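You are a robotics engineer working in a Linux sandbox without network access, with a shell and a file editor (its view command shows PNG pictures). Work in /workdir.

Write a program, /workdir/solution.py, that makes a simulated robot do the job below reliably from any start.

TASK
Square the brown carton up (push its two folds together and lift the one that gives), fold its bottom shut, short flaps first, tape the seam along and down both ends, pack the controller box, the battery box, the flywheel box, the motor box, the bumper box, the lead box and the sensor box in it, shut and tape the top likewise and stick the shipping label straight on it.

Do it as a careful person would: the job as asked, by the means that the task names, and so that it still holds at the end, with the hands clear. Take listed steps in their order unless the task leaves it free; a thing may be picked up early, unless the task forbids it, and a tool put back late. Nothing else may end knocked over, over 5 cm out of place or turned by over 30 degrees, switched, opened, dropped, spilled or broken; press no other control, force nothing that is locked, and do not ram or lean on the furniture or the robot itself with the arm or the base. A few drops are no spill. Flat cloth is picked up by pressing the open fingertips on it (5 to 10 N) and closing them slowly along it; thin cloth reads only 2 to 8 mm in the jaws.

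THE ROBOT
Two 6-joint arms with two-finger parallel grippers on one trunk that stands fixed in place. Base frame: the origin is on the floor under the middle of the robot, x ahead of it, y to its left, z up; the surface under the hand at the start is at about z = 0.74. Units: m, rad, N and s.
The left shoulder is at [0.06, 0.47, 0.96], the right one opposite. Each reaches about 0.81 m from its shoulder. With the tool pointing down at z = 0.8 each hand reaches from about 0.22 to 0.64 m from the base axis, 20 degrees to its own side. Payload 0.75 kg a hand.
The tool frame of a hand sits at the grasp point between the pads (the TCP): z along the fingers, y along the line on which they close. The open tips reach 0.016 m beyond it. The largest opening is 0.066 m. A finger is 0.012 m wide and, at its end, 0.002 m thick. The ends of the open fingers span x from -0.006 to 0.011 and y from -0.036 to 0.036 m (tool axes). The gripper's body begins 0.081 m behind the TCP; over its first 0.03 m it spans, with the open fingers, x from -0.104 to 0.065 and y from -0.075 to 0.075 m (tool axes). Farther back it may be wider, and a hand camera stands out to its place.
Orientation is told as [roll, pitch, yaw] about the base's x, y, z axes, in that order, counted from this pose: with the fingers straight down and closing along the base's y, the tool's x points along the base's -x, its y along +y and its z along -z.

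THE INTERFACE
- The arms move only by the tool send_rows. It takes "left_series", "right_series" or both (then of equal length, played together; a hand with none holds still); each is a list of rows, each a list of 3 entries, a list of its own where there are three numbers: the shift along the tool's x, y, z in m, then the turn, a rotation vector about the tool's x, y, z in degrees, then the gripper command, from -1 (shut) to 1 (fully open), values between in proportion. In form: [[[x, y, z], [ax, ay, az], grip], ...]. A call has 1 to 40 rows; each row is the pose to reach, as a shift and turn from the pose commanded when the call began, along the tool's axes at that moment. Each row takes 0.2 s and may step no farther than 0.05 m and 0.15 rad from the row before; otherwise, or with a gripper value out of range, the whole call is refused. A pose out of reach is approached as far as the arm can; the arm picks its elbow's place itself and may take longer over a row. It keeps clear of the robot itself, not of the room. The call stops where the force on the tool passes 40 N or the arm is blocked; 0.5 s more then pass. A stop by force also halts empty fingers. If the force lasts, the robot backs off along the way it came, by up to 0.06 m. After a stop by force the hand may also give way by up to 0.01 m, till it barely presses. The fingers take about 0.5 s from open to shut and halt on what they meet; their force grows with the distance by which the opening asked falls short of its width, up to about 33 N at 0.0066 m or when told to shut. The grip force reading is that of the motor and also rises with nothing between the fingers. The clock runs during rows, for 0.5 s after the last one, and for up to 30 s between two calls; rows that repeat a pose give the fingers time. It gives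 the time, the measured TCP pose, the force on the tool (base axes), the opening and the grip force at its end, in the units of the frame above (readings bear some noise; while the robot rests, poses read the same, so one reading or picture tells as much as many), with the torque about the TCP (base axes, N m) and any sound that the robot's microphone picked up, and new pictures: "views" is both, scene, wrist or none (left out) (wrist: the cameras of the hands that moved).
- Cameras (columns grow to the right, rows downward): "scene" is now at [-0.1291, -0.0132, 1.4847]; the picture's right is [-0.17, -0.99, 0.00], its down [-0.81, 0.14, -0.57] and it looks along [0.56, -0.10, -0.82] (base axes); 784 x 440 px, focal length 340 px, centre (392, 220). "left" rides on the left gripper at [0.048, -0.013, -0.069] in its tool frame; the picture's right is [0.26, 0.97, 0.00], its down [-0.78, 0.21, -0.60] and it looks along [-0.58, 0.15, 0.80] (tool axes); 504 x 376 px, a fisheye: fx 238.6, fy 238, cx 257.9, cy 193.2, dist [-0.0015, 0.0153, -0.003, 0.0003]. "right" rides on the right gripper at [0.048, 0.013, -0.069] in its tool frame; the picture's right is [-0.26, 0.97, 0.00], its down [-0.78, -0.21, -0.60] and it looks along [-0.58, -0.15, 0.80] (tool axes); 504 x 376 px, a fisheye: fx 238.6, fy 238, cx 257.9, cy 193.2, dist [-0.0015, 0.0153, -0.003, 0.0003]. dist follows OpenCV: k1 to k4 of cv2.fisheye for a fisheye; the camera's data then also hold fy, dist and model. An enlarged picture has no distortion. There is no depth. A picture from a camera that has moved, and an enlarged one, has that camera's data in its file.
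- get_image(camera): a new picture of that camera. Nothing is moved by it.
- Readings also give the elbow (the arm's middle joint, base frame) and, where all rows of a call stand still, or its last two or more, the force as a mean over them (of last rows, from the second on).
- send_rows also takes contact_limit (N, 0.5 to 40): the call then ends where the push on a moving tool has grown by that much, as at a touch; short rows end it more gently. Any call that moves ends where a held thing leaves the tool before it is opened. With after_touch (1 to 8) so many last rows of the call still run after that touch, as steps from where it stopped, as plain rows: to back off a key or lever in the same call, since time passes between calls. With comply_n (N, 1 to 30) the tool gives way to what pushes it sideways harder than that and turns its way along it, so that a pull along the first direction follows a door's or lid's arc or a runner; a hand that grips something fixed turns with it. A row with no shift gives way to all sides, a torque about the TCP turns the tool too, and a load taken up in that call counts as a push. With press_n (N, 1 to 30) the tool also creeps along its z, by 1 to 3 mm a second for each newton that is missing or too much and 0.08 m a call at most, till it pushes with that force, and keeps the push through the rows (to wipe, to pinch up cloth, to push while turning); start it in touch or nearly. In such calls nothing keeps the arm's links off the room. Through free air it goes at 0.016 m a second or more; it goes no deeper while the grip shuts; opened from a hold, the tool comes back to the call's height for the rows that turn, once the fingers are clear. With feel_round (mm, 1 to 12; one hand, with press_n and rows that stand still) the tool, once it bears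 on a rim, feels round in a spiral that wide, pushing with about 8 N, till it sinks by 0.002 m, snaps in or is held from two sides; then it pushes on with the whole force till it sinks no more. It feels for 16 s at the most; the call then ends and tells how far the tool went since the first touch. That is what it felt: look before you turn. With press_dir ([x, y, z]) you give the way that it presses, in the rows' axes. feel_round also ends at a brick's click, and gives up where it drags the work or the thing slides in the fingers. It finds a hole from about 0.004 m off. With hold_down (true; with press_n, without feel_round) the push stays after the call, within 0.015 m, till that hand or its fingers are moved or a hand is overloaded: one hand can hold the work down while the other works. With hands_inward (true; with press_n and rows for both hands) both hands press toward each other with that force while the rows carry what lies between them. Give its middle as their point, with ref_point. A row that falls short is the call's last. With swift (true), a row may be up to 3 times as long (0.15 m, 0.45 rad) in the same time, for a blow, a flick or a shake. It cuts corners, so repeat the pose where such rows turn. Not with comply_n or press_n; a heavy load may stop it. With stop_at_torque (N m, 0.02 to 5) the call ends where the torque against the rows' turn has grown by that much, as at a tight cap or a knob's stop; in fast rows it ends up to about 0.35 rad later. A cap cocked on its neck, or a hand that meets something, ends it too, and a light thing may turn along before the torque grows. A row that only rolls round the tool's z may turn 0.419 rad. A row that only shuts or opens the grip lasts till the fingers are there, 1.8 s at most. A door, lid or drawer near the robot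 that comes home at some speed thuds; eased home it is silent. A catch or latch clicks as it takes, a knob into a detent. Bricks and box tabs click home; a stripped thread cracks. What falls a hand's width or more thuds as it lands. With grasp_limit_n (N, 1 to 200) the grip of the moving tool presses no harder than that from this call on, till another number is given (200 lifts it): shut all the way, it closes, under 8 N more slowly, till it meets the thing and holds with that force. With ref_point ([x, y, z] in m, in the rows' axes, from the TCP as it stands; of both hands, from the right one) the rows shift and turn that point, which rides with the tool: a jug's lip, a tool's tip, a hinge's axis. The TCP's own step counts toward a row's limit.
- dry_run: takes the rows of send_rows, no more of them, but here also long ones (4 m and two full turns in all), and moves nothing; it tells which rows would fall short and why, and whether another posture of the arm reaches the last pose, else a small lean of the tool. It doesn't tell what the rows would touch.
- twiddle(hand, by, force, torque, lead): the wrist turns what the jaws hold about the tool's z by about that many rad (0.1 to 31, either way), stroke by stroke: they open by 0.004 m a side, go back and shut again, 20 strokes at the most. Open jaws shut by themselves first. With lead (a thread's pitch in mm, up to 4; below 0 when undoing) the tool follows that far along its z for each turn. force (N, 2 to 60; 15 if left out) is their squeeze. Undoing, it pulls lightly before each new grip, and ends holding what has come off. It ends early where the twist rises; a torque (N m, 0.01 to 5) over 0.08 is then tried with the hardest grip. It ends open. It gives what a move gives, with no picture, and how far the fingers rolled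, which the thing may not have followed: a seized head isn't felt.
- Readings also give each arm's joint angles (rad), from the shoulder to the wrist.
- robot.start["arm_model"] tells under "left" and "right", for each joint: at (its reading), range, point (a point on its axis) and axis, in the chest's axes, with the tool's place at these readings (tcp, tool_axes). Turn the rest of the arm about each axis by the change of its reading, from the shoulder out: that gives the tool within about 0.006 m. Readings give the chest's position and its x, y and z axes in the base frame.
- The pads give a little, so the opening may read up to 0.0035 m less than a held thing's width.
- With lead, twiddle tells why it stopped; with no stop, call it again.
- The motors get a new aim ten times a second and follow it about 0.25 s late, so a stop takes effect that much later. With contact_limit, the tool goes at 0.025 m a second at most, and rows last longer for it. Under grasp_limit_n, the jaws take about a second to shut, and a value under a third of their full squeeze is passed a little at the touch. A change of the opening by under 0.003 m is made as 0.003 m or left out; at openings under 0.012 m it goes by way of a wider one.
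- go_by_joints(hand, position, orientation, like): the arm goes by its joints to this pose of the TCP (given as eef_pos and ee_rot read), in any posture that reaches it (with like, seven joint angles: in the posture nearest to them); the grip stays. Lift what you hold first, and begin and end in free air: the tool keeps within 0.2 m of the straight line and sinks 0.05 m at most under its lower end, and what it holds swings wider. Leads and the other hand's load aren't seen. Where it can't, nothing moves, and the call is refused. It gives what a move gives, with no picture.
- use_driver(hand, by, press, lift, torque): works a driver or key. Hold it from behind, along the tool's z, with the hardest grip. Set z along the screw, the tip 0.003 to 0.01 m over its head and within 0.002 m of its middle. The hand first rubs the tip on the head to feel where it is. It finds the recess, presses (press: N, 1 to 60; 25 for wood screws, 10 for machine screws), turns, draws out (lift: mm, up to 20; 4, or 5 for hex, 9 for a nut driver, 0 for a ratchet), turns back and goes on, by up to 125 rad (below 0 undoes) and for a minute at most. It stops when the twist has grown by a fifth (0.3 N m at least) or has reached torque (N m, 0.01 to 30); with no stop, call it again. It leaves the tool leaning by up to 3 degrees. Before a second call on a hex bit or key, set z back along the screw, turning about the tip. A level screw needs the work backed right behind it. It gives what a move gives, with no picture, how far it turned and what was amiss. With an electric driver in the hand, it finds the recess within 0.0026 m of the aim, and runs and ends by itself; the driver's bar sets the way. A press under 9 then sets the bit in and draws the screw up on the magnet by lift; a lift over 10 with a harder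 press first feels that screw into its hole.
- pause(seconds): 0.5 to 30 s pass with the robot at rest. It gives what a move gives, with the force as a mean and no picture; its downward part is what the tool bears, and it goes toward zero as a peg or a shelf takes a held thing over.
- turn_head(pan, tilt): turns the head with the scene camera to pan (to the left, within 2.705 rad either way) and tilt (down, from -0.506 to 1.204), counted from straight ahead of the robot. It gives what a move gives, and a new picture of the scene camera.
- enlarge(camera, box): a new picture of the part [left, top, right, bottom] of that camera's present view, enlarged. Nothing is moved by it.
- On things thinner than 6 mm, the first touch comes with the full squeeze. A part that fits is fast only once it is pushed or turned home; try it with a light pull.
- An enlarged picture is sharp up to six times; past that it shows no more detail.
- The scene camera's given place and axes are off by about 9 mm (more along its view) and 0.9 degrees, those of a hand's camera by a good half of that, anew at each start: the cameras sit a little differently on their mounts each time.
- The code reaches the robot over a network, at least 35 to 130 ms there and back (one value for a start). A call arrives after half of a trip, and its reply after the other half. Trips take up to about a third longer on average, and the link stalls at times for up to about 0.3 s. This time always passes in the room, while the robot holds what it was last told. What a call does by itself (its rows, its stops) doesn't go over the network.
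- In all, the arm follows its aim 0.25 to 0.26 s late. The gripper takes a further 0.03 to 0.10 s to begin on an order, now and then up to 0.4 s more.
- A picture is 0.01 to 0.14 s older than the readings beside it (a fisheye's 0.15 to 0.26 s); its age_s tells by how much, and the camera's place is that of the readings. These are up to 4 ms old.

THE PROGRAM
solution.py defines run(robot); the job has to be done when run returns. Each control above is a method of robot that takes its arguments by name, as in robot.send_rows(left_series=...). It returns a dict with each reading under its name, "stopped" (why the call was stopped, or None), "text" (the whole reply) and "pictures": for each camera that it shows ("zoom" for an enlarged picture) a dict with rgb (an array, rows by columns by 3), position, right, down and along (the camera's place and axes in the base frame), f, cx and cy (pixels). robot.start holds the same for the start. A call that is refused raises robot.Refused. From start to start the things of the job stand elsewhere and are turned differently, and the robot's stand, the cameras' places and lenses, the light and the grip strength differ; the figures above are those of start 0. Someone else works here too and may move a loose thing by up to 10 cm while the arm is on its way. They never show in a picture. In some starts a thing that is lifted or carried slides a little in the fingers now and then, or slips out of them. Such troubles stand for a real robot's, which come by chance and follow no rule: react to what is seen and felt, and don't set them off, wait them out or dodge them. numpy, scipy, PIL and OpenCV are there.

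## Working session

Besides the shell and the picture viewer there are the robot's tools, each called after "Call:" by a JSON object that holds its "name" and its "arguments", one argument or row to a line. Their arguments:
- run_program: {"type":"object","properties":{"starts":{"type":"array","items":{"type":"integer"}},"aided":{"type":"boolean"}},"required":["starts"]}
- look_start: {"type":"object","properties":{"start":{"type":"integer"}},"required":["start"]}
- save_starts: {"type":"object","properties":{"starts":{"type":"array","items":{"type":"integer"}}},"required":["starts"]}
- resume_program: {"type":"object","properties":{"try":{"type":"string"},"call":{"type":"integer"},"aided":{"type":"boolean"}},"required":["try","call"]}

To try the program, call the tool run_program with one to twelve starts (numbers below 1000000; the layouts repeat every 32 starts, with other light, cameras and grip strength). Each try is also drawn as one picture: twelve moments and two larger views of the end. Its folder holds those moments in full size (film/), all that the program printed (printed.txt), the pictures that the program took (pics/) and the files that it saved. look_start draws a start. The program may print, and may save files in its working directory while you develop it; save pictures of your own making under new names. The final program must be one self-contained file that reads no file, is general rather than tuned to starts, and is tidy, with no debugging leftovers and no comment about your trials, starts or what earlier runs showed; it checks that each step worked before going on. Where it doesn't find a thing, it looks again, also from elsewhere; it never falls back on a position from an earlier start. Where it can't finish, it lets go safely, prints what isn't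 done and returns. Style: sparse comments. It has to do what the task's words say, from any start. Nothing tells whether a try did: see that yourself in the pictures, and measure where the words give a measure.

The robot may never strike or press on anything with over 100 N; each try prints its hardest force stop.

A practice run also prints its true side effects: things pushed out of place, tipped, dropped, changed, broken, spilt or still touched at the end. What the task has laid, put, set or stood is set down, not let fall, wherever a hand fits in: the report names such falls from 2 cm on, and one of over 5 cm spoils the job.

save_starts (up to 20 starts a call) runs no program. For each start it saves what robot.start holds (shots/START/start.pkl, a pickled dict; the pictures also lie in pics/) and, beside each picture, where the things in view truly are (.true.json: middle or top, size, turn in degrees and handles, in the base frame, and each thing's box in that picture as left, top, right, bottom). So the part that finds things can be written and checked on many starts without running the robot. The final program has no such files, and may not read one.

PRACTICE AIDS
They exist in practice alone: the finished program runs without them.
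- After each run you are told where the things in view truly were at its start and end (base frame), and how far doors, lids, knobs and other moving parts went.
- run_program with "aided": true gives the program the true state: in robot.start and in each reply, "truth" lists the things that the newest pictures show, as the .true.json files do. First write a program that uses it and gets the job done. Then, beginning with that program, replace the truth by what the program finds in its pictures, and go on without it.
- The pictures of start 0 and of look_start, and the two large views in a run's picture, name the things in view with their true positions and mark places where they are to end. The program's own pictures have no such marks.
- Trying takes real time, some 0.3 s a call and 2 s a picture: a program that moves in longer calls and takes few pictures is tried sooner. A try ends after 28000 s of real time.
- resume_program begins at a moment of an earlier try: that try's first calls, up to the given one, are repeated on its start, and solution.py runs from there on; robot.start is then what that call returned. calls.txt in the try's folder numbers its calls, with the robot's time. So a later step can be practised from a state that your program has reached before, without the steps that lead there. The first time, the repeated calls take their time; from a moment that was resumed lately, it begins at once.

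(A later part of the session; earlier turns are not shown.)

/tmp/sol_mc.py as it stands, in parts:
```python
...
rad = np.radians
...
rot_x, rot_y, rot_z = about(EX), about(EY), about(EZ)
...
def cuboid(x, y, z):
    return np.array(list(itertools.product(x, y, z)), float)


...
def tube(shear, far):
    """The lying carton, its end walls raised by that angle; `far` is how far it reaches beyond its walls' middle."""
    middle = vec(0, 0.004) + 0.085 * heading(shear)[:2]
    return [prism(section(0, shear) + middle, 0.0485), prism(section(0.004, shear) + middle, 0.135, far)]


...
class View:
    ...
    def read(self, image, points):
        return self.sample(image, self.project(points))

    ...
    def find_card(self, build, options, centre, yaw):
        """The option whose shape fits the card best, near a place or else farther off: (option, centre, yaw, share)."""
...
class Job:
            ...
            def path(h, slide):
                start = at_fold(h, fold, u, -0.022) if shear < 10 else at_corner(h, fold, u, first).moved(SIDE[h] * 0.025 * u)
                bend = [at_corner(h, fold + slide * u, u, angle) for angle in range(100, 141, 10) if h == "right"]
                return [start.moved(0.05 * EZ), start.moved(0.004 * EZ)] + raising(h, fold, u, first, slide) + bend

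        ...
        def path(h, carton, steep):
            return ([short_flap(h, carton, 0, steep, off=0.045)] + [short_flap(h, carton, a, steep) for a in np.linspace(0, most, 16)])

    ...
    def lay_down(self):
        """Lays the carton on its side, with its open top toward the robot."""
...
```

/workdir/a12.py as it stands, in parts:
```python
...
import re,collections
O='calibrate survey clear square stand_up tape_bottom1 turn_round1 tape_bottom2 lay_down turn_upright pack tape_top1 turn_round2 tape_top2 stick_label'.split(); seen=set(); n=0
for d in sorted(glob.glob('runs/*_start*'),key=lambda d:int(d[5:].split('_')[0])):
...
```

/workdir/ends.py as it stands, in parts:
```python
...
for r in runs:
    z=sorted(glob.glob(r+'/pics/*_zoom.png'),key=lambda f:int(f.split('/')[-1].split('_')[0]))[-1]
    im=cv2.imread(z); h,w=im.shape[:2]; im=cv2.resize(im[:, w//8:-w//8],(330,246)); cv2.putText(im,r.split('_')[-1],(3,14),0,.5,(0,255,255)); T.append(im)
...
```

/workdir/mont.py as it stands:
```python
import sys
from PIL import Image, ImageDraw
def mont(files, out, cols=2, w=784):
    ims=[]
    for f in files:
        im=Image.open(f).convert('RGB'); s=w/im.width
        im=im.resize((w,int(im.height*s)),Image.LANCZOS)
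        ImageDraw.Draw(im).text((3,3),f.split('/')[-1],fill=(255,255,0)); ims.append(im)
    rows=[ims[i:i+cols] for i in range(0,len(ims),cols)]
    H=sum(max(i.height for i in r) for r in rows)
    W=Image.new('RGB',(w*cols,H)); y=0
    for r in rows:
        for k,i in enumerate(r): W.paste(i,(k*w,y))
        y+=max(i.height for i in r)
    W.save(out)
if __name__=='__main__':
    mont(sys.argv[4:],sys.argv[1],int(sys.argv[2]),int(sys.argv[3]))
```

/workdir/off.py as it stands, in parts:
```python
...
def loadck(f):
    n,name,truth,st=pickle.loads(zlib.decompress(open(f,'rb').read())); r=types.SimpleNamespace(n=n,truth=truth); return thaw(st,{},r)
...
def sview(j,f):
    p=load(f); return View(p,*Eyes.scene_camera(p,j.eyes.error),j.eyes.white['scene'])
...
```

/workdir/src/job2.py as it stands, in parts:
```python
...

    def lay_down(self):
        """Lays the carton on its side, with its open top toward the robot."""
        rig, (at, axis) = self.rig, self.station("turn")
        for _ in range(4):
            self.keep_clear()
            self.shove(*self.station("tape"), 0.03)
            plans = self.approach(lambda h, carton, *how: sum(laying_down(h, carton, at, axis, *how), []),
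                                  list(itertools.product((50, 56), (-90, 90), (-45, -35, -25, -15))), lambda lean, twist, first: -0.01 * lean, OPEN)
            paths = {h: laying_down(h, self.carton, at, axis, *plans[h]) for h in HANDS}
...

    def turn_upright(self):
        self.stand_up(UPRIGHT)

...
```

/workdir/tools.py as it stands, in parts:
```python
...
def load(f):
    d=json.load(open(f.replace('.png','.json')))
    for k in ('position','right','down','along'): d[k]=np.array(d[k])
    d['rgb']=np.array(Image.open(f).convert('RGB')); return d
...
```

```bash
cd /workdir && sed -n '/^def standing_up/,/^def /p;/^def cornering/,/^def /p;/^def laying_down/,/^def /p;/^def leant/,/^def /p;/^def tube/,/^def /p' src/paths.py src/see.py src/core.py | grep -v "^$"; sed -n '/def slide_flat/,/def touch_table/p' src/job2.py | grep -v "#D"; grep -n enlarge runs/139_start76/calls.txt | tail -22 | awk '{printf "%s@%s ", $1,$2}'; ls runs/139_start76/pics/*.png | tail -16 | xargs python3 mont.py /tmp/m.png 4 320
```

```text
def leant(toward, degrees, twist=0):
    """Tool axes with the wrist and the tool's x leaning toward a level direction."""
    return frame(leaning(toward, degrees), x=toward) @ rot_z(rad(twist))
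def sliding(h, places, along, near, lean, twist):
def standing_up(h, centre, yaw, shear, far, goal, pitch, most):
    """Pinching the near short flaps and tipping the lying carton over its far edge: approach, turn, and leaving."""
    height = np.interp(pitch, (15, 35), (0.058, 0.04))
    ahead = heading(yaw + wrap(goal.axis - yaw, 180) + 90)
    start, end = centre + far * heading(yaw + 90), goal.centre - 0.089 * ahead
    def pose(share, turn, rise, back=0.0, gap=SHUT):
        u = heading(yaw + share * wrap(goal.axis - yaw, 180))
        v = np.cross(EZ, u)
        grip = (SIDE[h] * 0.122 + (height + 0.085) / np.tan(rad(shear))) * u - (far + 0.112) * v + (0.089 + height) * EZ
        dip = rad(pitch + min(turn, most))
        R = frame(v * np.cos(dip) - EZ * np.sin(dip), y=-u)
        return Pose(start + (end - start) * share + rise * EZ + expm(-u * rad(turn)) @ grip - back * R[:, 2], R, gap)
    lifted = [pose(share, share * most, 0.016) for share in np.linspace(0, 1, 9)]
    return ([pose(0, 0, 0.02, 0.06, 0.055), pose(0, 0, 0.005, 0.045, 0.055), pose(0, 0, 0, 0, 0.055)],
            lifted + [pose(1, most, 0), pose(1, 90, -0.002)], [pose(1, 90, 0, 0.02, 0.045), pose(1, 90, 0, 0.05, 0.045).moved(-0.03 * ahead)])
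def short_flap(h, carton, angle, steep=0, reach=0.062, off=0.001):
def cornering(h, carton, centre, axis, corner, lean, flip):
    """Open fingers to either side of an upright edge, which they take along; the other hand has the opposite edge."""
    z = leaning(unit((shoulder(h) - carton.centre) * (1, 1, 0)), lean)
    def pose(share, off=0.0, up=0.0):
        there = carton.toward(centre, axis, share)
        out = -SIDE[h] * there.out(corner)
        edge = there.at(0.124 * np.sign(out @ there.out(LEFT)), 0.089 * np.sign(out @ there.out(NEAR)), up - 0.016)
        return Pose(edge + (off - 0.024) * out, frame(z, y=flip * np.cross(EZ, out)), OPEN)
    return [pose(0, 0.035, 0.07), pose(0, 0.025), *(pose(k) for k in np.linspace(0, 1, 10)), pose(1, 0.025), pose(1, 0.035, 0.07)]
def laying_down(h, carton, centre, axis, lean, twist, first):
def laying_down(h, carton, centre, axis, lean, twist, first):
    """A pad on either end wall, beside the near wall: lifted there, the carton tips by its own weight. It is set down
    at a slant, so that its flaps' edge stays behind on the table and tips it the rest of the way."""
    start = carton.at(0, 0.069) * (1, 1, 0)
    def pose(share, height, roll, short=0.0, off=0.0, force=24.0):
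        along = heading(carton.axis + share * (axis - carton.axis))
        outward = -SIDE[h] * along
        R = expm(along * rad(first + roll)) @ leant(outward, lean, twist)
        pad = start + share * (centre + short * heading(axis + NEAR) - start) * (1, 1, 0) + (TABLE + height) * EZ + (0.124 + off) * outward
        return tip_at(pad - np.sign(R[:, 1] @ outward) * OPEN / 2 * R[:, 1], R, OPEN, -force * outward)
    return ([pose(0, 0.192, 0, 0, 0.06, 0), pose(0, 0.161, 0, 0, 0.02, 0)], [pose(0, 0.161, 0, force=0), pose(0, 0.161, 0)],
            [pose(0, 0.178, 0), pose(0.15, 0.207, 0, 0.06), pose(0.4, 0.238, 5, 0.06), pose(0.7, 0.24, 25, 0.06), pose(1, 0.228, 45, 0.06)],
            [pose(1, 0.203, 52, 0.045), pose(1, 0.184, 58, 0.022)] + [pose(1, k, 58) for k in np.arange(0.167, 0.14, -0.005)],
            [pose(1, 0.162, 58, 0, 0.025, 0), pose(1, 0.19, 50, 0, 0.06, 0)])
def stowing(carton, spot, lean, slide):
def tube(shear, far):
    """The lying carton, its end walls raised by that angle; `far` is how far it reaches beyond its walls' middle."""
    middle = vec(0, 0.004) + 0.085 * heading(shear)[:2]
    return [prism(section(0, shear) + middle, 0.0485), prism(section(0.004, shear) + middle, 0.135, far)]
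class Carton:
    """The standing carton: its middle on the table, its long axis, its rim's height and its upper flaps' angles."""
    def __init__(self, centre, axis, rim, angles=(0, 0, 0, 0)):
        self.centre, self.axis, self.rim, self.angles = vec(*centre[:2], TABLE), axis, rim, angles
    def out(self, side):
        return heading(self.axis + side)
    def at(self, along=0.0, near=0.0, up=0.0):
        return self.centre + along * self.out(LEFT) + near * self.out(NEAR) + (self.rim + up) * EZ
    def toward(self, centre, axis, share=1.0):
        return Carton(self.centre + share * (centre - self.centre), self.axis + share * (axis - self.axis), self.rim, self.angles)
    def on_flap(self, side, angle, reach=0.062, off=0.0):
        """A point over the outer face of a flap that is folded in by that angle."""
        out, c, s = self.out(side), np.cos(rad(angle)), np.sin(rad(angle))
        hinge = self.at() + (0.087 * out if side % 180 else 0.122 * out - 0.004 * EZ)
        return hinge + reach * (c * EZ - s * out) + (0.002 + off) * (c * out + s * EZ)
    def shape(self, angles):
        """Convex pieces of its silhouette; with its bottom taped it keeps a slight skew."""
        own, skew = Carton((0, 0), 0, self.rim - TABLE), np.eye(3)
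        skew[1, 0] = 0.035 * (self.rim == UPRIGHT)
        parts = ((0.004, (0, self.rim)), (0, (self.rim - 0.099, self.rim - 0.002)))
        walls = [[(*p, z) for p in section(notch) for z in heights] for notch, heights in parts]
        flaps = [[own.on_flap(side, angle, reach, off) + k * (0.116 if side % 180 else 0.081) * own.out(side + 90)
                  for reach, off, k in cuboid((0, 0.082), (-0.004, 0), (-1, 1))] for side, angle in zip(SIDES, angles)]
        return [piece @ skew for piece in walls + flaps]
    def block(self):
        height = self.rim + max(0.004, 0.086 * np.cos(rad(min(self.angles))))
        return Block(self.centre + height / 2 * EZ, self.axis, (0.248, 0.178, height))
# ------------------------------------------------------------------ pictures
class View:
    """A picture, where its camera truly was, and its colours relative to the table's."""
    def __init__(self, picture, position=None, axes=None, white=None, brink=None):
        self.picture, self.brink = picture, brink
        self.position = picture["position"] if position is None else position
        self.axes = camera_axes(picture) if axes is None else axes
        self.rgb = cv2.GaussianBlur(picture["rgb"].astype(np.float32), (0, 0), 0.8) + 4
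        self.white = self.table_colour() if white is None else white
        tint = self.rgb / self.white
        top = tint.max(-1)
        self.hue = -np.diff(tint, axis=-1) / top[..., None]
        pale = top[(norm(self.hue) < 0.06) & (top > 0.45)]
        self.light = top / (np.percentile(pale, 70) if pale.size > 0.05 * top.size else 1)
    def project(self, points):
        pic, d = self.picture, (points - self.position) @ self.axes
        if pic.get("model") == "fisheye":
            r = norm(d[..., :2]) + 1e-12
            t = np.arctan2(r, d[..., 2])
            scale = t * np.polyval([*pic["dist"][::-1], 1], t * t) / r
        else:
            scale = 1 / np.maximum(d[..., 2], 1e-3)
        return d[..., :2] * scale[..., None] * (pic["f"], pic.get("fy", pic["f"])) + (pic["cx"], pic["cy"])
    def point(self, pixel, z):
        """Where the ray of a pixel comes to the height z."""
        pic = self.picture
        d = (pixel - vec(pic["cx"], pic["cy"])) / pic["f"] + 1e-9
        ray = self.axes @ vec(*d, norm(d) / np.tan(norm(d)) if pic.get("model") == "fisheye" else 1)
        return self.position + ray * (z - self.position[2]) / ray[2]
    def scale(self, point):
        return self.picture["f"] / norm(point - self.position)
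    @staticmethod
    def sample(image, pixels, outside=np.nan):
        return map_coordinates(image, [pixels[..., 1] - 0.5, pixels[..., 0] - 0.5], order=1, cval=outside)
    def read(self, image, points):
        return self.sample(image, self.project(points))
    def table_colour(self):
        points = cuboid(np.linspace(0.3, 0.68, 30), np.linspace(-0.6, 0.4, 60), (TABLE,))
        colours = np.stack([self.read(self.rgb[..., k], points) for k in range(3)], -1)
        colours = colours[np.isfinite(colours[:, 0])]
        return np.median(colours[colours.min(1) > np.percentile(colours.min(1), 75)], 0)
    def likeness(self, hue):
        """How much each pixel has of a hue, from 0 to 1; None stands for black."""
        if hue is None:
            return np.clip((0.68 - self.light) / 0.3, 0, 1) * np.clip((0.2 - norm(self.hue)) / 0.06, 0, 1)
        hue = np.array(hue, np.float32)
        share = self.hue @ hue / (hue @ hue)
        off = norm(self.hue - share[..., None] * hue) / (0.035 + 0.075 * norm(hue))
        fits = np.clip(2 - off, 0, 1) * np.clip((1.7 - share) / 0.25, 0, 1) * np.clip((self.light - 0.14) / 0.06, 0, 1)
        return np.clip(share, 0, 1) * fits
    def box_field(self, name):
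        """The likeness to a box's colour. Card passes for a pale orange and shadow for a pale black; both are left out."""
        field = self.likeness(BOXES[name][1])
        if name == "flywheel" and self.picture.get("model") == "fisheye":
            return field * np.clip((0.56 - self.light) / 0.2, 0, 1)
        return cv2.dilate(np.clip((field - 0.62) / 0.22, 0, 1), np.ones((3, 3), np.uint8)) if name == "bumper" else field
    def card(self):
        """The likeness to card; NaN where something dark stands before it, and on the table's brown edge."""
        dark = (self.light < 0.3) & (norm(self.hue) < 0.15)
        dark = cv2.morphologyEx(dark.astype(np.uint8), cv2.MORPH_OPEN, np.ones((9, 9), np.uint8))
        if self.brink is not None:
            (a, b, c), pic = self.brink @ camera_axes(self.picture), self.picture
            rows, columns = np.indices(dark.shape)
            dark[a * (columns - pic["cx"]) + b * (rows - pic["cy"]) + c * pic["f"] < 0] = 1
        return np.where(cv2.dilate(dark, np.ones((5, 5), np.uint8)), np.float32("nan"), self.likeness(CARD))
    def outline(self, pieces, spacing=0.005):
        """Points on the silhouette of convex pieces, and its direction at each."""
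        axes = frame(np.vstack(pieces).mean(0) - self.position, x=EY)
        def flat(points):
            d = (points - self.position) @ axes
            return d[..., :2] / d[..., 2:]
        rings = [v[cv2.convexHull(flat(v).astype(np.float32) * 1000, returnPoints=False)[:, 0]] for v in pieces]
        found = []
        for ring in rings:
            for a, b in zip(ring, np.roll(ring, -1, 0)):
                n = int(round(norm(b - a) / spacing))
                found += [np.r_[a + (b - a) * (k + 0.5) / n, unit(b - a)] for k in range(n)]
        points, along = np.hsplit(np.array(found), 2)
        beside = flat(points) + 0.002 * unit(flat(points + 0.001 * along) - flat(points))[:, ::-1] * (1, -1)
        keep = np.ones(len(points), bool)
        for ring in rings:
            a = flat(ring)
            outward = (np.roll(a, -1, 0) - a)[:, ::-1] * (1, -1)
            keep &= ((beside[:, None] - a) * outward).sum(-1).max(1) > 0
        return points[keep], along[keep]
    def normals(self, points, along):
        pixels = self.project(points)
        return pixels, unit(self.project(points + 0.001 * along) - pixels)[:, ::-1] * (1, -1)
    def edges(self, field, points, along, reach):
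        """The steps in a field near outline points: which have one, their normals, and the pixels of the steps."""
        pixels, normal = self.normals(points, along)
        offsets = np.arange(-np.ceil(reach) - 4, np.ceil(reach) + 4.1, 0.5)
        profile = self.sample(field, pixels[:, None] + normal[:, None] * offsets[:, None])
        total = np.cumsum(np.nan_to_num(profile), 1)
        step = (2 * total[:, 6:-6] - total[:, :-12] - total[:, 12:]) / 6
        step[np.isnan(profile[:, :-12] + profile[:, 12:])] = 0
        offsets = offsets[6:-6] + 0.25
        best = np.argmax((step * (1 - 0.25 * np.abs(offsets) / offsets.max()))[:, 1:-1], 1) + 1
        a, b, c = (step[np.arange(len(step)), best + k] for k in (-1, 0, 1))
        at = offsets[best] + 0.25 * np.clip((a - c) / np.minimum(a - 2 * b + c, -1e-6), -2, 2)
        return (b > 0.33) & (b >= a - 0.01) & (b >= c - 0.01), normal, pixels + normal * at[:, None]
    def search(self, field, shape, centre, yaws, radius, step):
        """The place on a grid round the centre, and the yaw, at which a shape's outline has the most contrast."""
        grid = np.arange(-radius, radius + step / 2, step)
        shifts, width = cuboid(grid, grid, (0,)), max(2.0, 0.8 * step * self.scale(centre))
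        total, known = (cv2.GaussianBlur(k.astype(np.float32), (0, 0), width / 2) for k in (np.nan_to_num(field), np.isfinite(field)))
        field, best = np.where(known > 0.3, total / np.maximum(known, 0.3), np.nan), (-9.0,)
        for yaw in yaws:
            points, along = self.outline(placed(shape, centre, yaw), max(0.006, 1.2 * step))
            normal, pixels = self.normals(points, along)[1] * width, self.project(points + shifts[:, None])
            score = np.nan_to_num(self.sample(field, pixels - normal) - self.sample(field, pixels + normal)).mean(1)
            best = max(best, (score.max(), centre + shifts[score.argmax()], yaw), key=lambda b: b[0])
        return best[1:]
    def fit(self, field, shape, centre, yaw, reaches=(0.008, 0.004, 0.003)):
        """Slides a shape onto the edges of a field; gives its place, its yaw and the share of its outline found."""
        scale, share = self.scale(centre), 0.0
        for reach in reaches:
            points, along = self.outline(placed(shape, centre, yaw), 0.003)
            good, normal, target = self.edges(field, points, along, reach * scale)
            if good.sum() < 12:
                return centre, yaw, 0.0
            def misfit(x):
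                moved = centre + vec(x[0], x[1], 0) + (points[good] - centre) @ rot_z(x[2]).T
                return np.r_[((self.project(moved) - target[good]) * normal[good]).sum(1) / scale / reach, x * (3, 3, 0.3)]
            result = least_squares(misfit, np.zeros(3), loss="cauchy", f_scale=0.3, x_scale=(1, 1, 10))
            if norm(result.x[:2]) > 0.005 + 2 * reach:
                return centre, yaw, 0.0
            centre, yaw = centre + vec(*result.x[:2], 0), yaw + np.degrees(result.x[2])
            visible = max(np.isfinite(self.read(field, points)).sum(), 0.6 * len(points))
            share = np.clip(2 - 2 * np.abs(result.fun[:-3]), 0, 1).sum() / visible
        return centre, yaw, share
    def blobs(self, field, area, z):
        """Middles of the patches of a field that are about as large as an area, the largest first."""
        size = 1 + 2 * int(0.005 * self.scale(vec(0.45, 0, TABLE)))
        mask = cv2.morphologyEx((field > 0.6).astype(np.uint8), cv2.MORPH_CLOSE, np.ones((size, size), np.uint8))
        stats, middles = cv2.connectedComponentsWithStats(mask)[2:]
        found = [(n, self.point(middle + 0.5, z)) for n, middle in zip(stats[1:, 4], middles[1:]) if n > 15]
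< truncated lines 214-237 >
...nt8)) - 0.4
        rim = np.linspace(corners[:, None], corners, 5).reshape(-1, 3)
        def cover(angle, slid):
            pixels = self.project(hand.p + ((rim - PAD) @ rot_y(rad(angle)).T + PAD + slid * EZ) @ hand.R.T)
            return field[cv2.fillConvexPoly(np.zeros(field.shape, np.uint8), cv2.convexHull(np.int32(pixels)), 1) > 0]
        angles = np.arange(-72, 73, 8)
        scores = np.array([max(cover(angle, slid).sum() for slid in (-0.004, 0.002, 0.008)) for angle in angles]) / cover(0, 0).size
        log("   swing", angles[scores.argmax()], round(scores.max() - scores[np.abs(angles) < 20].max(), 3), round(scores.max(), 2))  #D
        return scores.max() > scores[np.abs(angles) < 20].max() + 0.025
    def find_flat(self, centre=None, yaw=None, radius=0.024):
        field = self.card()
        if centre is None:
            centre, yaw = self.search(field, FLAT, vec(0.42, -0.1, TABLE), range(-138, -41, 6), 0.3, 0.02)
        guess = self.search(field, FLAT, centre, yaw + np.arange(-9, 10, 3), radius, radius / 5)
        return self.fit(field, FLAT, *guess, reaches=(0.012, 0.006, 0.003))
    def find_card(self, build, options, centre, yaw):
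        """The option whose shape fits the card best, near a place or else farther off: (option, centre, yaw, share)."""
        field, best = self.card(), (None, centre, yaw, 0.0)
        for wide in (False, True):
            for option in options:
                shape = build(option)
                guess = self.search(field, shape, centre, yaw + np.arange(-40, 41, 10), 0.144, 0.016) if wide else (centre, yaw)
                guess = self.search(field, shape, guess[0], guess[1] + np.arange(-8, 9, 4), 0.024, 0.006)
                best = max(best, (option, *self.fit(field, shape, *guess, reaches=(0.012, 0.007))), key=lambda b: b[3])
            if best[3] > 0.45:
                break
        return best
    def find_gun(self):
        field = self.likeness(RED)
        fits = [self.fit(field, GUN, *self.search(field, GUN, vec(*spot[:2], TABLE), range(-60, 61, 5), 0.03, 0.006))
                for spot in self.blobs(field, 0.005, TABLE + 0.03)[:5]]
        return max(fits, key=lambda f: f[2], default=(None, 0.0, 0.0))
    def find_fallen_gun(self):
        """The gun in any of the ways in which it can rest: (centre, yaw, share, rest)."""
        red, fits = np.clip(1.25 * self.likeness(RED), 0, 1), []
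        field = np.maximum(red, self.likeness(TAPE))
        for rest in GUN_RESTS:
            shape = fallen_gun(*rest)
            for spot, yaws in itertools.product(self.blobs(red, 0.005, TABLE + rest[2])[:3], np.arange(0, 360, 10).reshape(6, 6)):
                centre, yaw = self.search(field + red, shape, vec(*spot[:2], TABLE), yaws, 0.06, 0.012)
                centre, yaw, share = self.fit(field, shape, *self.search(field, shape, centre, yaw + np.arange(-9, 10, 3), 0.015, 0.005))
                for piece, colour in zip(placed(shape, centre, yaw), (red, field)):
                    inside = piece.mean(0) + np.multiply.outer((0.2, 0.5, 0.8), piece - piece.mean(0)).reshape(-1, 3)
                    share *= min(1, 0.1 + (np.nan_to_num(self.read(colour, inside), nan=1) > 0.5).mean())
                fits.append((centre, yaw, share, rest))
        log("   fallen", sorted({(float(round(f[2], 2)), f[3][:2]) for f in fits})[-3:])  #D
        return max(fits, key=lambda f: f[2], default=(None, 0.0, 0.0, None))
    def find_label(self, near=None):
        """The label on its feeder: looked for where it was and at the dark feeder, and placed by its own edges."""
        dark, pale = self.likeness(None), np.clip((self.light - 0.4) / 0.4, 0, 1)
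        guesses = [self.search(dark, FEEDER, vec(*spot[:2], TABLE), range(-130, -45, 6), 0.048, 0.008)
                   for spot in self.blobs(dark, 0.016, TABLE + 0.04)[:5]] + ([near] if near else [])
        guesses = [self.search(pale, LABEL, centre, yaw + np.arange(-12, 13, 3), 0.018, 0.003) for centre, yaw in guesses]
        fits = [self.fit(pale, LABEL, *guess, reaches=(0.004, 0.003)) for guess in guesses]
        return max(fits, key=lambda f: f[2], default=(None, 0.0, 0.0))
    def find_label_over(self, spot, axis, profile):
        """The label, of this shape from the side, on or over the carton."""
        pale = np.clip(1.4 - norm(cv2.GaussianBlur(self.hue, (0, 0), 1)) / 0.16, 0, 1)
        shape = [prism(profile, 0.038)]
        guess = self.search(pale, shape, spot, axis + np.arange(-28, 29, 4), 0.032, 0.004)
        return self.fit(pale, shape, *guess, reaches=(0.005, 0.003))
    def stripe(self, points, along, across):
        """How clearly a band as wide as the tape stands out from the card at points of its middle line."""
        def colour(off):
            patch = cuboid(np.linspace(-0.005, 0.005, 7), off + np.linspace(-0.004, 0.004, 7), (0,))[:, :2] @ np.array([along, across])
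            logs = np.log([self.read(self.rgb[..., k], points[:, None] + patch).mean(1) for k in range(3)]).T
            return logs - 0.5 * logs.mean(1, keepdims=True)
        steps = [[norm(colour(off + k * 0.015) - colour(off + k * 0.034)) for k in (-1, 1)] for off in np.linspace(-0.012, 0.012, 5)]
        return np.nan_to_num(np.fmin.reduce(steps, 1)).max(0)
    def all_card(self, points):
        """Whether evenly lit card or tape is seen at nearly all of these points."""
        light = self.read(self.light, points)
        card = (self.read(np.maximum(self.likeness(CARD), self.likeness(TAPE)), points) > 0.5) & (light > 0.6 * np.median(light))
        log("   all_card", round(card.mean(), 3))  #D
        return card.mean() > 0.9
    def find_table(self):
        """Two points on the table's near edge, and the y of its left edge."""
        pale = np.clip(1.5 - norm(cv2.GaussianBlur(self.hue, (0, 0), 1.5)) / 0.03, 0, 1) * (self.light > 0.4)
        ends = [cuboid((right, left), (-0.5, 0.4), (TABLE,))[::3] for right, left, _ in cuboid(*[np.arange(0.16, 0.36, 0.002)] * 2, (0,))]
        lines = np.linspace(*np.swapaxes(ends, 0, 1), 60)
        steps = np.nansum(self.read(pale, lines + 0.003 * EX) - self.read(pale, lines - 0.003 * EX), 0)
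        ys = np.arange(0.3, 0.85, 0.005)
        columns = np.nan_to_num(self.read(pale, cuboid(np.arange(0.32, 0.66, 0.005), ys, (TABLE,)))).reshape(-1, len(ys)).mean(0)
        return ends[steps.argmax()], ys[np.argmax(np.cumsum(columns - 0.35))]
class Eyes:
    """Takes pictures with the calibrated cameras."""
    def __init__(self, rig):
        self.rig = rig
        self.error = np.zeros(6)
        self.whole = rig.robot.turn_head(pan=0.0, tilt=0.9)["pictures"]["scene"]
        view = View(self.whole)
        self.white = {"scene": view.white}
        self.brink = np.cross(*view.find_table()[0] - view.position)
    @staticmethod
    def scene_camera(picture, error):
        return picture["position"] + error[:3], expm(error[3:]) @ camera_axes(picture)
    def hand_camera(self, h, q, offset, base, mount):
        (p, R), (place, axes) = fk(h, q + offset)[:2], self.rig.arm[h].eye
        return p + base + R @ (place + mount[:3]), R @ expm(mount[3:]) @ axes
    def scene(self, points=None):
        """A new picture of the scene camera, enlarged on these points."""
        if points is None:
            picture = self.rig.robot.get_image(camera="scene")["pictures"]["scene"]
        else:
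            pixels = View(self.whole, *self.scene_camera(self.whole, self.error), self.white["scene"]).project(points)
            size = vec(*self.whole["rgb"].shape[1::-1])
            half = size * np.clip((np.ptp(pixels, axis=0) / size).max(), 1 / 5, 1) / 2
            middle = np.clip((pixels.min(0) + pixels.max(0)) / 2, half, size - half)
            box = [int(k) for k in (*(middle - half), *(middle + half))]
            picture = self.rig.robot.enlarge(camera="scene", box=box)["pictures"]["zoom"]
        return View(picture, *self.scene_camera(picture, self.error), self.white["scene"], self.brink)
    def hand(self, h):
        rig, arm = self.rig, self.rig.arm[h]
        rig.play({h: [(arm.want, arm.gap, arm.push)]}, views="wrist")
        camera = self.hand_camera(h, rig.joints(h), arm.offset, arm.base, arm.mount)
        return View(rig.last["pictures"][h], *camera, self.white.get(h))
    def postures(self, h, target, direction, spread, distances):
        """Easy postures in free air from which a hand's camera looks at the target in about that direction."""
        rig, (place, axes), poses = self.rig, self.rig.arm[h].eye, []
        for *off, roll, far in rig.random.uniform((-1, -1, -1, 0, distances[0]), (1, 1, 1, 2 * np.pi, distances[1]), (1500, 5)):
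            look = unit(direction + np.multiply(off, spread))
            R = frame(look, x=EX + 0.01 * EZ) @ rot_z(roll) @ rot_x(-0.25) @ axes.T
            poses.append(Pose(target - far * look - R @ place, R))
        Q = rig.arm[h].postures(poses).reshape(-1, 6)
        Q = Q[(margin(Q) > 0.2) & (np.abs(Q[:, 4]) > 0.3) & (Q[:, 2] > 0.7) & (np.abs(Q[:, 3]) < 2.3)]
        Q = Q[rig.clearance(h, Q) > 0.04] if len(Q) else Q
        if not len(Q):
            raise Failed(f"the {h} hand finds no place to look from")
        return Q
    def peer(self, h, target, direction, spread=0.3, distances=(0.16, 0.3)):
        Q = self.postures(h, target, direction, spread, distances)
        self.rig.travel(h, Q[np.argmin(norm(Q - REST))])
        return self.hand(h)
    def viewpoints(self, h, target, count):
        """Postures that show the target and tell the most about the arm's errors."""
        Q = self.postures(h, target, vec(0.3, 0.45 * SIDE[h], -1), (0.6, 0.65, 0), (0.27, 0.38))
        errors = np.array([np.hstack([jacobian(h, q), np.eye(6)[:, :3], np.kron(np.eye(2), fk(h, q)[1])]) for q in Q])
        gains = errors.swapaxes(1, 2) @ (errors / np.repeat((0.002, 0.005), 3)[:, None] ** 2)
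        known, chosen = np.diag(ARM_ERRORS ** -2), []
        for _ in range(count):
            i = np.argmax(np.linalg.slogdet(known + gains)[1])
            known, gains[i] = known + gains[i], 0
            chosen.append(Q[i])
        return sorted(chosen, key=lambda q: (q[4] < 0, q[5]))
    def calibrate(self, shots, centre, yaw):
        """Fits the errors of both arms and of all cameras to views (camera, joint angles, View) of the flat carton."""
        spread = np.r_[np.repeat((0.007, 0.012), 3), 0.05, 0.05, 5, ARM_ERRORS, ARM_ERRORS]
        x = np.zeros(len(spread))
        def unpack(x):
            e = x * spread
            return e[:6], (centre + vec(e[6], e[7], 0), yaw + e[8]), {h: np.split(a, (6, 9)) for h, a in zip(HANDS, np.split(e[9:], 2))}
        def aim_views(x):
            error, flat, arms = unpack(x)
            for h, q, view in shots:
                view.position, view.axes = self.hand_camera(h, q, *arms[h]) if h in arms else self.scene_camera(view.picture, error)
            return flat
        def misfit(x):
            at, turn = aim_views(x)
            off = np.concatenate([((view.project(at + points @ rot_z(rad(turn)).T) - target) * normal).sum(1)
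                                  for view, points, normal, target in seen])
            scale = max(0.6, reach / 3)
            return np.r_[0.5 * scale * np.sign(off) * np.sqrt(np.log1p((off / scale) ** 2)), x]
        fields = [view.card() for _, _, view in shots]
        places = [view.find_flat(centre, yaw, 0.06)[:2] for _, _, view in shots]
        for reach in (12, 12, 6, 3, 2):
            seen, counts = [], []
            for (_, _, view), field, (at, turn) in zip(shots, fields, places):
                points, along = view.outline(placed(FLAT, at, turn), 0.008)
                good, normal, target = view.edges(field, points, along, reach)
                seen.append((view, (points[good] - at) @ rot_z(rad(turn)), normal[good], target[good]))
                counts.append(good.mean())
            result = least_squares(misfit, x, max_nfev=15)
            x = result.x
            places = [aim_views(x)] * len(shots)
        self.error, flat, arms = unpack(x)
        for h, (offset, base, mount) in arms.items():
            self.rig.arm[h].offset, self.rig.arm[h].base, self.rig.arm[h].mount = offset, base, mount
        log("cal res", np.median(np.abs(result.fun)).round(2), np.round(counts, 2))  #D
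        return flat, counts
"""Erects a flat carton, tapes its bottom, packs seven boxes in it, tapes its top and labels it."""
import contextlib
import functools
import itertools
import re
import cv2
import numpy as np
from scipy.ndimage import map_coordinates
from scipy.optimize import least_squares
from scipy.spatial.transform import Rotation
HANDS = ("left", "right")
SIDE = {"left": -1.0, "right": 1.0}
OTHER = {"left": "right", "right": "left"}
TABLE = 0.74
TIP = 0.016
OPEN, SHUT = 0.066, 0.0
EX, EY, EZ = np.eye(3)
PAD = 0.006 * EZ
DOWN = np.diag([-1.0, 1.0, -1.0])
LIMITS = np.array([[-3.054, 3.054], [-1.815, 1.2217], [0.035, 3.106],
                   [-3.054, 3.054], [-1.832, 2.199], [-3.054, 3.054]])
COMPLIANCE = np.array([0.005, 0.0055, 0.004, 0.008, 0.005, 0.03])
REST = np.array([-0.3, -0.36, 1.9, 0.0, 1.4, 0.0])
CORNERS = np.array(list(itertools.product((-1.0, 1.0), repeat=3)))
rad = np.radians
class Failed(Exception):
    pass
class Cramped(Failed):
    """There is no way for the arms among the things as they stand."""
# ------------------------------------------------------------------ geometry
def vec(*a):
    def slide_flat(self):
        rig = self.rig
        for _ in range(5):
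            centre, yaw, _ = self.tube
            self.flat = centre + 0.085 * heading(yaw), yaw
            way = self.flat_way()
            off = way[-1][0] - self.flat[0]
            if abs(off[0]) < 0.015 and -0.03 < off[1] < 0.007 and abs(way[-1][1] - yaw) < 4:
                return
            plans, goals = rig.agree(lambda h, *how: sliding(h, way, *how), [(0, 0), (0, 0.05), (-0.05, 0.05), (0.05, 0.05)],
                                     list(itertools.product((-10, 0, 10, 20, 30), (0, 180))),
                                     lambda along, near, lean, twist: 3 * (abs(along) + near) + 0.004 * abs(lean), ("flat",))
            paths = {h: sliding(h, way, *plans[h]) for h in HANDS}
            rig.enter(goals, 0.04)
            if self.see_tube((2,)):
                rig.both(lambda h: paths[h][1])
                rig.both(lambda h: paths[h][2:], shift=0.008, turn=0.04)
                self.tube = way[-1][0] - 0.085 * heading(way[-1][1]), way[-1][1], 2
            rig.rest(*HANDS)
            self.see_tube((2,))
        raise Failed("the flat carton cannot be brought to its place")

    def touch_table(self, poses):
490:490@1080.2 491:491@1080.5 495:495@1093.3 507:507@1137.6 508:508@1138.2 509:509@1138.4 510:510@1139.2 514:514@1151.2 523:523@1173.5 524:524@1173.8 528:528@1187.0 540:540@1231.7 541:541@1232.1 546:546@1236.5 551:551@1240.7 555:555@1245.8 570:570@1271.9 571:571@1272.2 576:576@1276.4 581:581@1280.6 586:586@1286.4 602:602@1313.0 
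```

View /tmp/m.png

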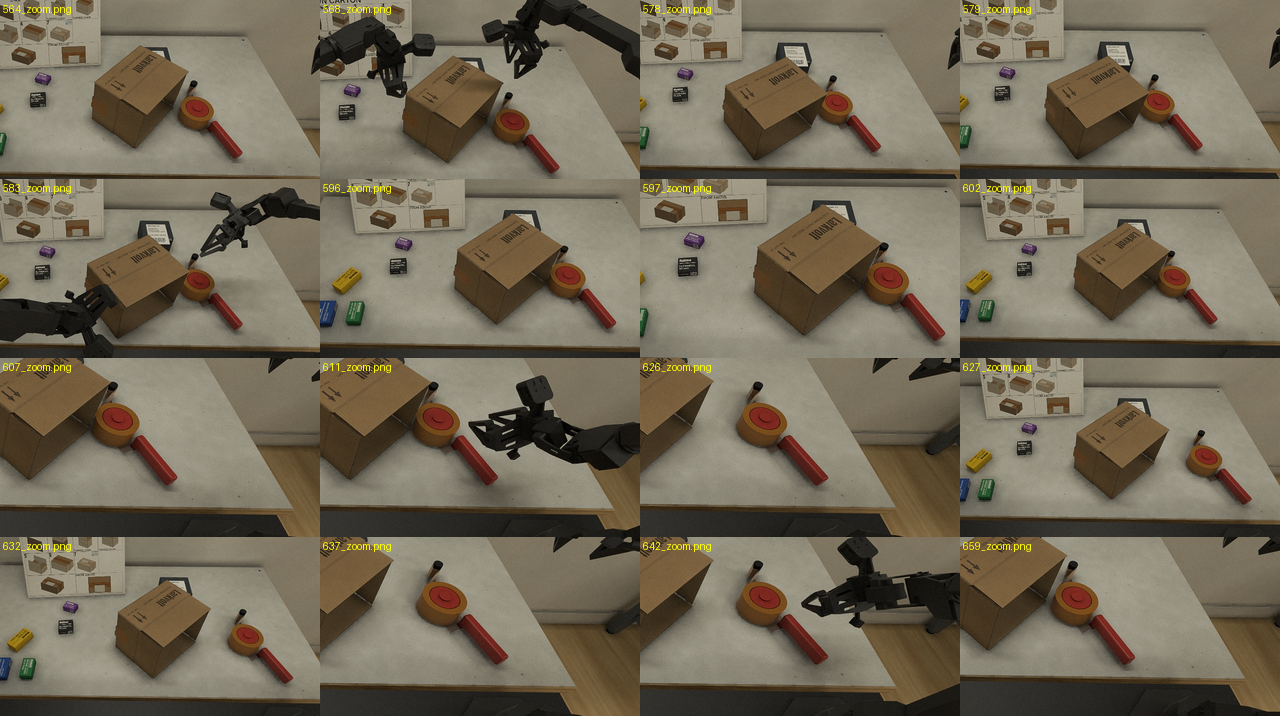

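```bash
cd /workdir && grep enlarge runs/139_start76/calls.txt | tail -44 | head -24 | awk '{printf "%s@%s ", $1,$2}'; ls runs/139_start76/pics/*.png | tail -36 | head -20 | xargs python3 mont.py /tmp/m.png 5 256
```

```text
373@805.9 375@808.0 379@813.0 424@906.8 427@915.0 428@915.5 432@924.2 433@924.3 434@925.2 435@925.5 439@938.9 454@983.2 455@983.8 456@984.0 457@984.9 461@996.5 470@1020.6 471@1020.9 475@1033.9 487@1078.9 488@1079.4 489@1079.5 490@1080.2 491@1080.5 
```

View /tmp/m.png

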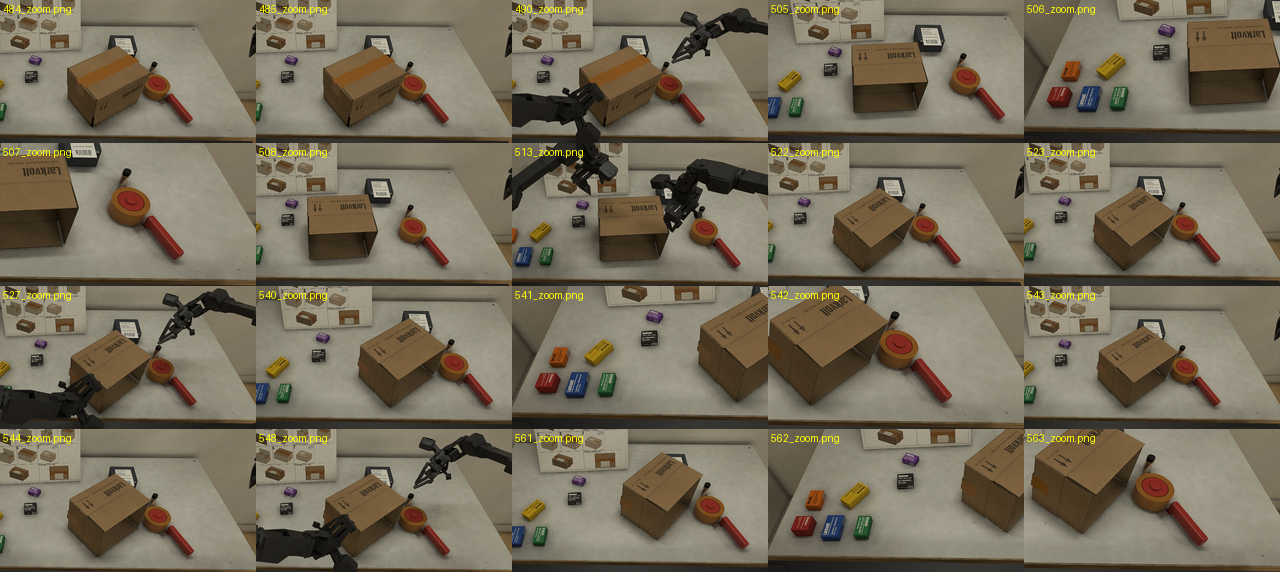

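```bash
cd /workdir && grep -h -A2 "^squeezed.* r tip" runs/1[12-3]*/log.txt | grep -E "^0\.[0-9]+" | awk '{printf "%.3f\n",$1}' | sort | uniq -c | tr '\n' ' '; echo; grep -h "^laid" runs/1[1-3]*/log.txt | sed 's/\[/ /g; s/\]/ /g' | awk '{printf "%s:%.3f\n",$2,$9}' | sort | uniq -c | awk '{printf "%s(%s) ",$2,$1}'; echo; sed -n 10,20p off.py | cut -c1-250; cat runs/139_start76/pics/505_zoom.json | cut -c1-400; sed -n '/    def see_seam/,/    def hold_taped/p' src/job2.py | grep -v "#D"
```

```text
      1 0.202       4 0.203       4 0.204      12 0.205      10 0.206      13 0.207       8 0.208       3 0.209 
2:0.927(2) 2:0.930(1) 2:0.931(1) 2:0.933(1) 2:0.934(1) 2:0.935(3) 2:0.936(1) 2:0.937(2) 2:0.939(1) 2:0.951(1) 3:0.923(1) 3:0.924(1) 3:0.926(1) 3:0.929(1) 4:0.916(1) 4:0.918(3) 4:0.919(2) 4:0.920(3) 4:0.921(5) 4:0.922(1) 4:0.925(1) 5:0.911(1) 5:0.913(4) 5:0.914(5) 5:0.915(6) 5:0.916(2) 5:0.917(12) 5:0.918(7) 5:0.919(12) 5:0.920(5) 5:0.921(2) 6:0.908(2) 6:0.909(1) 6:0.910(1) 6:0.911(3) 6:0.912(5) 6:0.913(2) 6:0.914(3) 6:0.917(1) 7:0.907(1) 7:0.908(1) 
        Q=arm.track(path,q); m=np.nan_to_num(np.minimum(Q-LIMITS[:,0],LIMITS[:,1]-Q),nan=-9); i,k=np.unravel_index(m.argmin(),m.shape)
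        c=g.clearance(h,np.nan_to_num(Q),(*ignore,OTHER[h]),gap)
        out.append(f"m{m.min():.2f}(j{k}@{i}/{len(Q)}) el{np.nanmin(Q[:,2]):.2f} w{np.nanmin(np.abs(Q[:,4])):.2f}@{np.nanargmin(np.abs(Q[:,4])) if np.isfinite(Q[:,4]).any() else -1} c{c.min()*1000:.0f}@{c.argmin()}")
    return " | ".join(out)
def sview(j,f):
    p=load(f); return View(p,*Eyes.scene_camera(p,j.eyes.error),j.eyes.white['scene'])
def overlay(v,field,pieces,reach=.004):
    im=np.clip(v.picture['rgb']*1.4,0,255).astype(np.uint8).copy(); P,A=v.outline(pieces,.006); good,n,t=v.edges(field,P,A,reach*v.scale(P[0]))
    for p,g in zip(v.project(P),good): cv2.circle(im,(int(p[0]),int(p[1])),1,(0,255,0) if g else (255,0,255),-1)
    return im
def grey(f): return np.dstack([np.where(np.isnan(f),0,f*255),np.nan_to_num(f)*255,np.where(np.isnan(f),160,f*255)]).astype(np.uint8)
{"position": [-0.1236, 0.0, 1.4899], "right": [-0.0001, -1.0, 0.0], "down": [-0.7839, 0.0, -0.6209], "along": [0.6209, 0.0, -0.7839], "f": 700.8, "cx": 309.3, "cy": 244.6, "age_s": 0.033}
    def see_seam(self):
        """Which twelfths of the seam have tape on them, from its right end on; tape shows that the flaps are shut."""
        if self.see_flaps() < 50:
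            return np.zeros(12, bool)
        carton = self.carton
        view = self.eyes.scene(Block(carton.at(), 0, (0.4, 0.4, 0.16)).corners())
        seam = view.stripe(np.array([carton.at(along) for along in np.linspace(-0.108, 0.108, 12)]), carton.out(LEFT), carton.out(NEAR))
        top = cuboid(np.linspace(-0.07, 0.07, 11), (-0.055, -0.035, -0.016, 0.016, 0.035), (0,))
        seam = (seam > 0.15) & (seam < 0.9) & view.all_card(np.array([carton.at(*point) for point in top]))
        if seam.sum() > 2:
            self.place(Carton(carton.centre, carton.axis, carton.rim, CLOSED))
        return seam

    def taped(self, depth):
        """Whether tape is to be seen down the right end and along the seam to its middle."""
        if not self.see_seam()[:6].all():
            return False
        carton = self.carton
        points = np.array([carton.at(-0.124, 0, -down) for down in (0.008, 0.026, depth)])
        end = self.eyes.peer("right", points[1], carton.out(LEFT) - 0.8 * EZ).stripe(points, EZ, carton.out(NEAR))
        self.rig.rest("right")
        return end.min() > 0.085

    def hold_taped(self):
```

```bash
cd /workdir && cat > /tmp/a.py <<'E'
from off import *
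import glob,os
def after(d,n,k=0):
    calls=[int(l.split()[0]) for l in open(d+'/calls.txt') if 'enlarge' in l and l.split()[0].isdigit()]
    pics=sorted(glob.glob(d+'/pics/*_zoom.png'),key=lambda f:int(os.path.basename(f).split('_')[0]))
    if len(calls)!=len(pics): return None
    i=[c>n for c in calls].index(True)+k
    return pics[i]
out=[]
for d in sorted(glob.glob('runs/13[2-7]_*'))+sorted(glob.glob('runs/12[3-9]_*')):
    if not all(os.path.exists(d+'/'+k+'.ck') for k in ('tape_bottom2','lay_down','turn_upright','survey')): continue
    a,b,c=[loadck(d+'/'+k+'.ck') for k in ('tape_bottom2','lay_down','turn_upright')]
    fa,fb,fc=after(d,a.rig.robot.n,2),after(d,b.rig.robot.n),after(d,c.rig.robot.n)
    if fa is None: continue
    out.append((d,[(sview(j,f[:-4]) if 0 else f) for j,f in ((a,fa),(b,fb),(c,fc))]))
pickle.dump(out,open('/tmp/st.pk','wb')); print(len(out))
print(' '.join(f for d,fs in out[:30:5] for f in fs))
E
python3 /tmp/a.py > /tmp/o.txt; head -1 /tmp/o.txt; tail -1 /tmp/o.txt | xargs python3 mont.py /tmp/m.png 6 210; grep -n "def load" -A4 plan1.py off.py | head -12 | cut -c1-200
```

```text
31
off.py:4:def loadck(f):
off.py-5-    n,name,truth,st=pickle.loads(zlib.decompress(open(f,'rb').read())); r=types.SimpleNamespace(n=n,truth=truth); return thaw(st,{},r)
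off.py-6-def why(g,h,path,ignore=()):
off.py-7-    path=densify(path); arm=g.arm[h]; out=[]
off.py-8-    gap=max(arm.gap if a.gap is None else a.gap for a in path)
```

View /tmp/m.png

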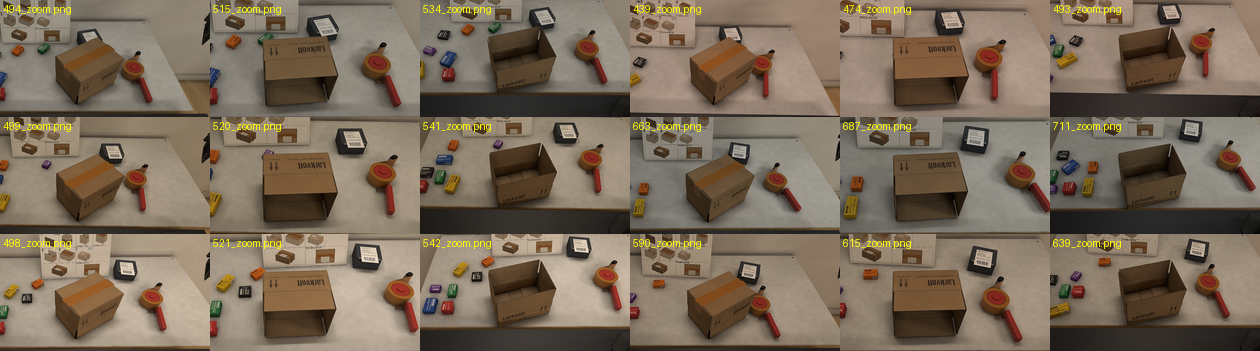

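```bash
cd /workdir && cat > /tmp/a.py <<'E'
from off import *
import functools
out=pickle.load(open('/tmp/st.pk','rb'))
rows=[]
for d,fs in out:
    j=loadck(d+'/lay_down.ck'); r=[]
    for f in fs:
        v=sview(j,f)
        _,c,yaw,share=v.find_card(functools.partial(tube,far=j.far),[90],*j.tube[:2])
        R=rot_z(rad(yaw))
        top=c+cuboid(np.linspace(-.09,.09,10),np.linspace(-.12,.03,8),(0.178,))@R.T
        op=c+cuboid(np.linspace(-.07,.07,8),(-0.135,),np.linspace(.11,.16,6))@R.T
        r+=[np.nanmedian(v.read(v.light,op))/np.nanmedian(v.read(v.light,top)),share]
    rows.append(r)
rows=np.array(rows)
for k,n in enumerate(('shut','lying','upright')): print(n,np.sort(rows[:,2*k]).round(2),'share',rows[:,2*k+1].min().round(2),rows[:,2*k+1].max().round(2))
E
python3 /tmp/a.py
```

```text
shut [0.59 0.59 0.63 0.63 0.63 0.63 0.64 0.65 0.65 0.66 0.67 0.67 0.68 0.69 0.7  0.7  0.7  0.71 0.71 0.71 0.74 0.74 0.74 0.75 0.75 0.78 0.79 0.8  0.82 0.85 0.91] share 0.49 0.66
lying [0.38 0.4  0.41 0.44 0.44 0.45 0.45 0.45 0.46 0.46 0.46 0.48 0.48 0.49 0.49 0.51 0.51 0.51 0.52 0.52 0.52 0.52 0.53 0.54 0.55 0.55 0.57 0.58 0.6  0.63 0.64] share 0.74 0.88
upright [1.14 1.19 1.19 1.23 1.24 1.24 1.24 1.24 1.24 1.25 1.25 1.25 1.25 1.26 1.28 1.29 1.29 1.3  1.3  1.3  1.31 1.31 1.32 1.33 1.33 1.35 1.36 1.4  1.49 1.55 1.63] share 0.45 0.75
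```

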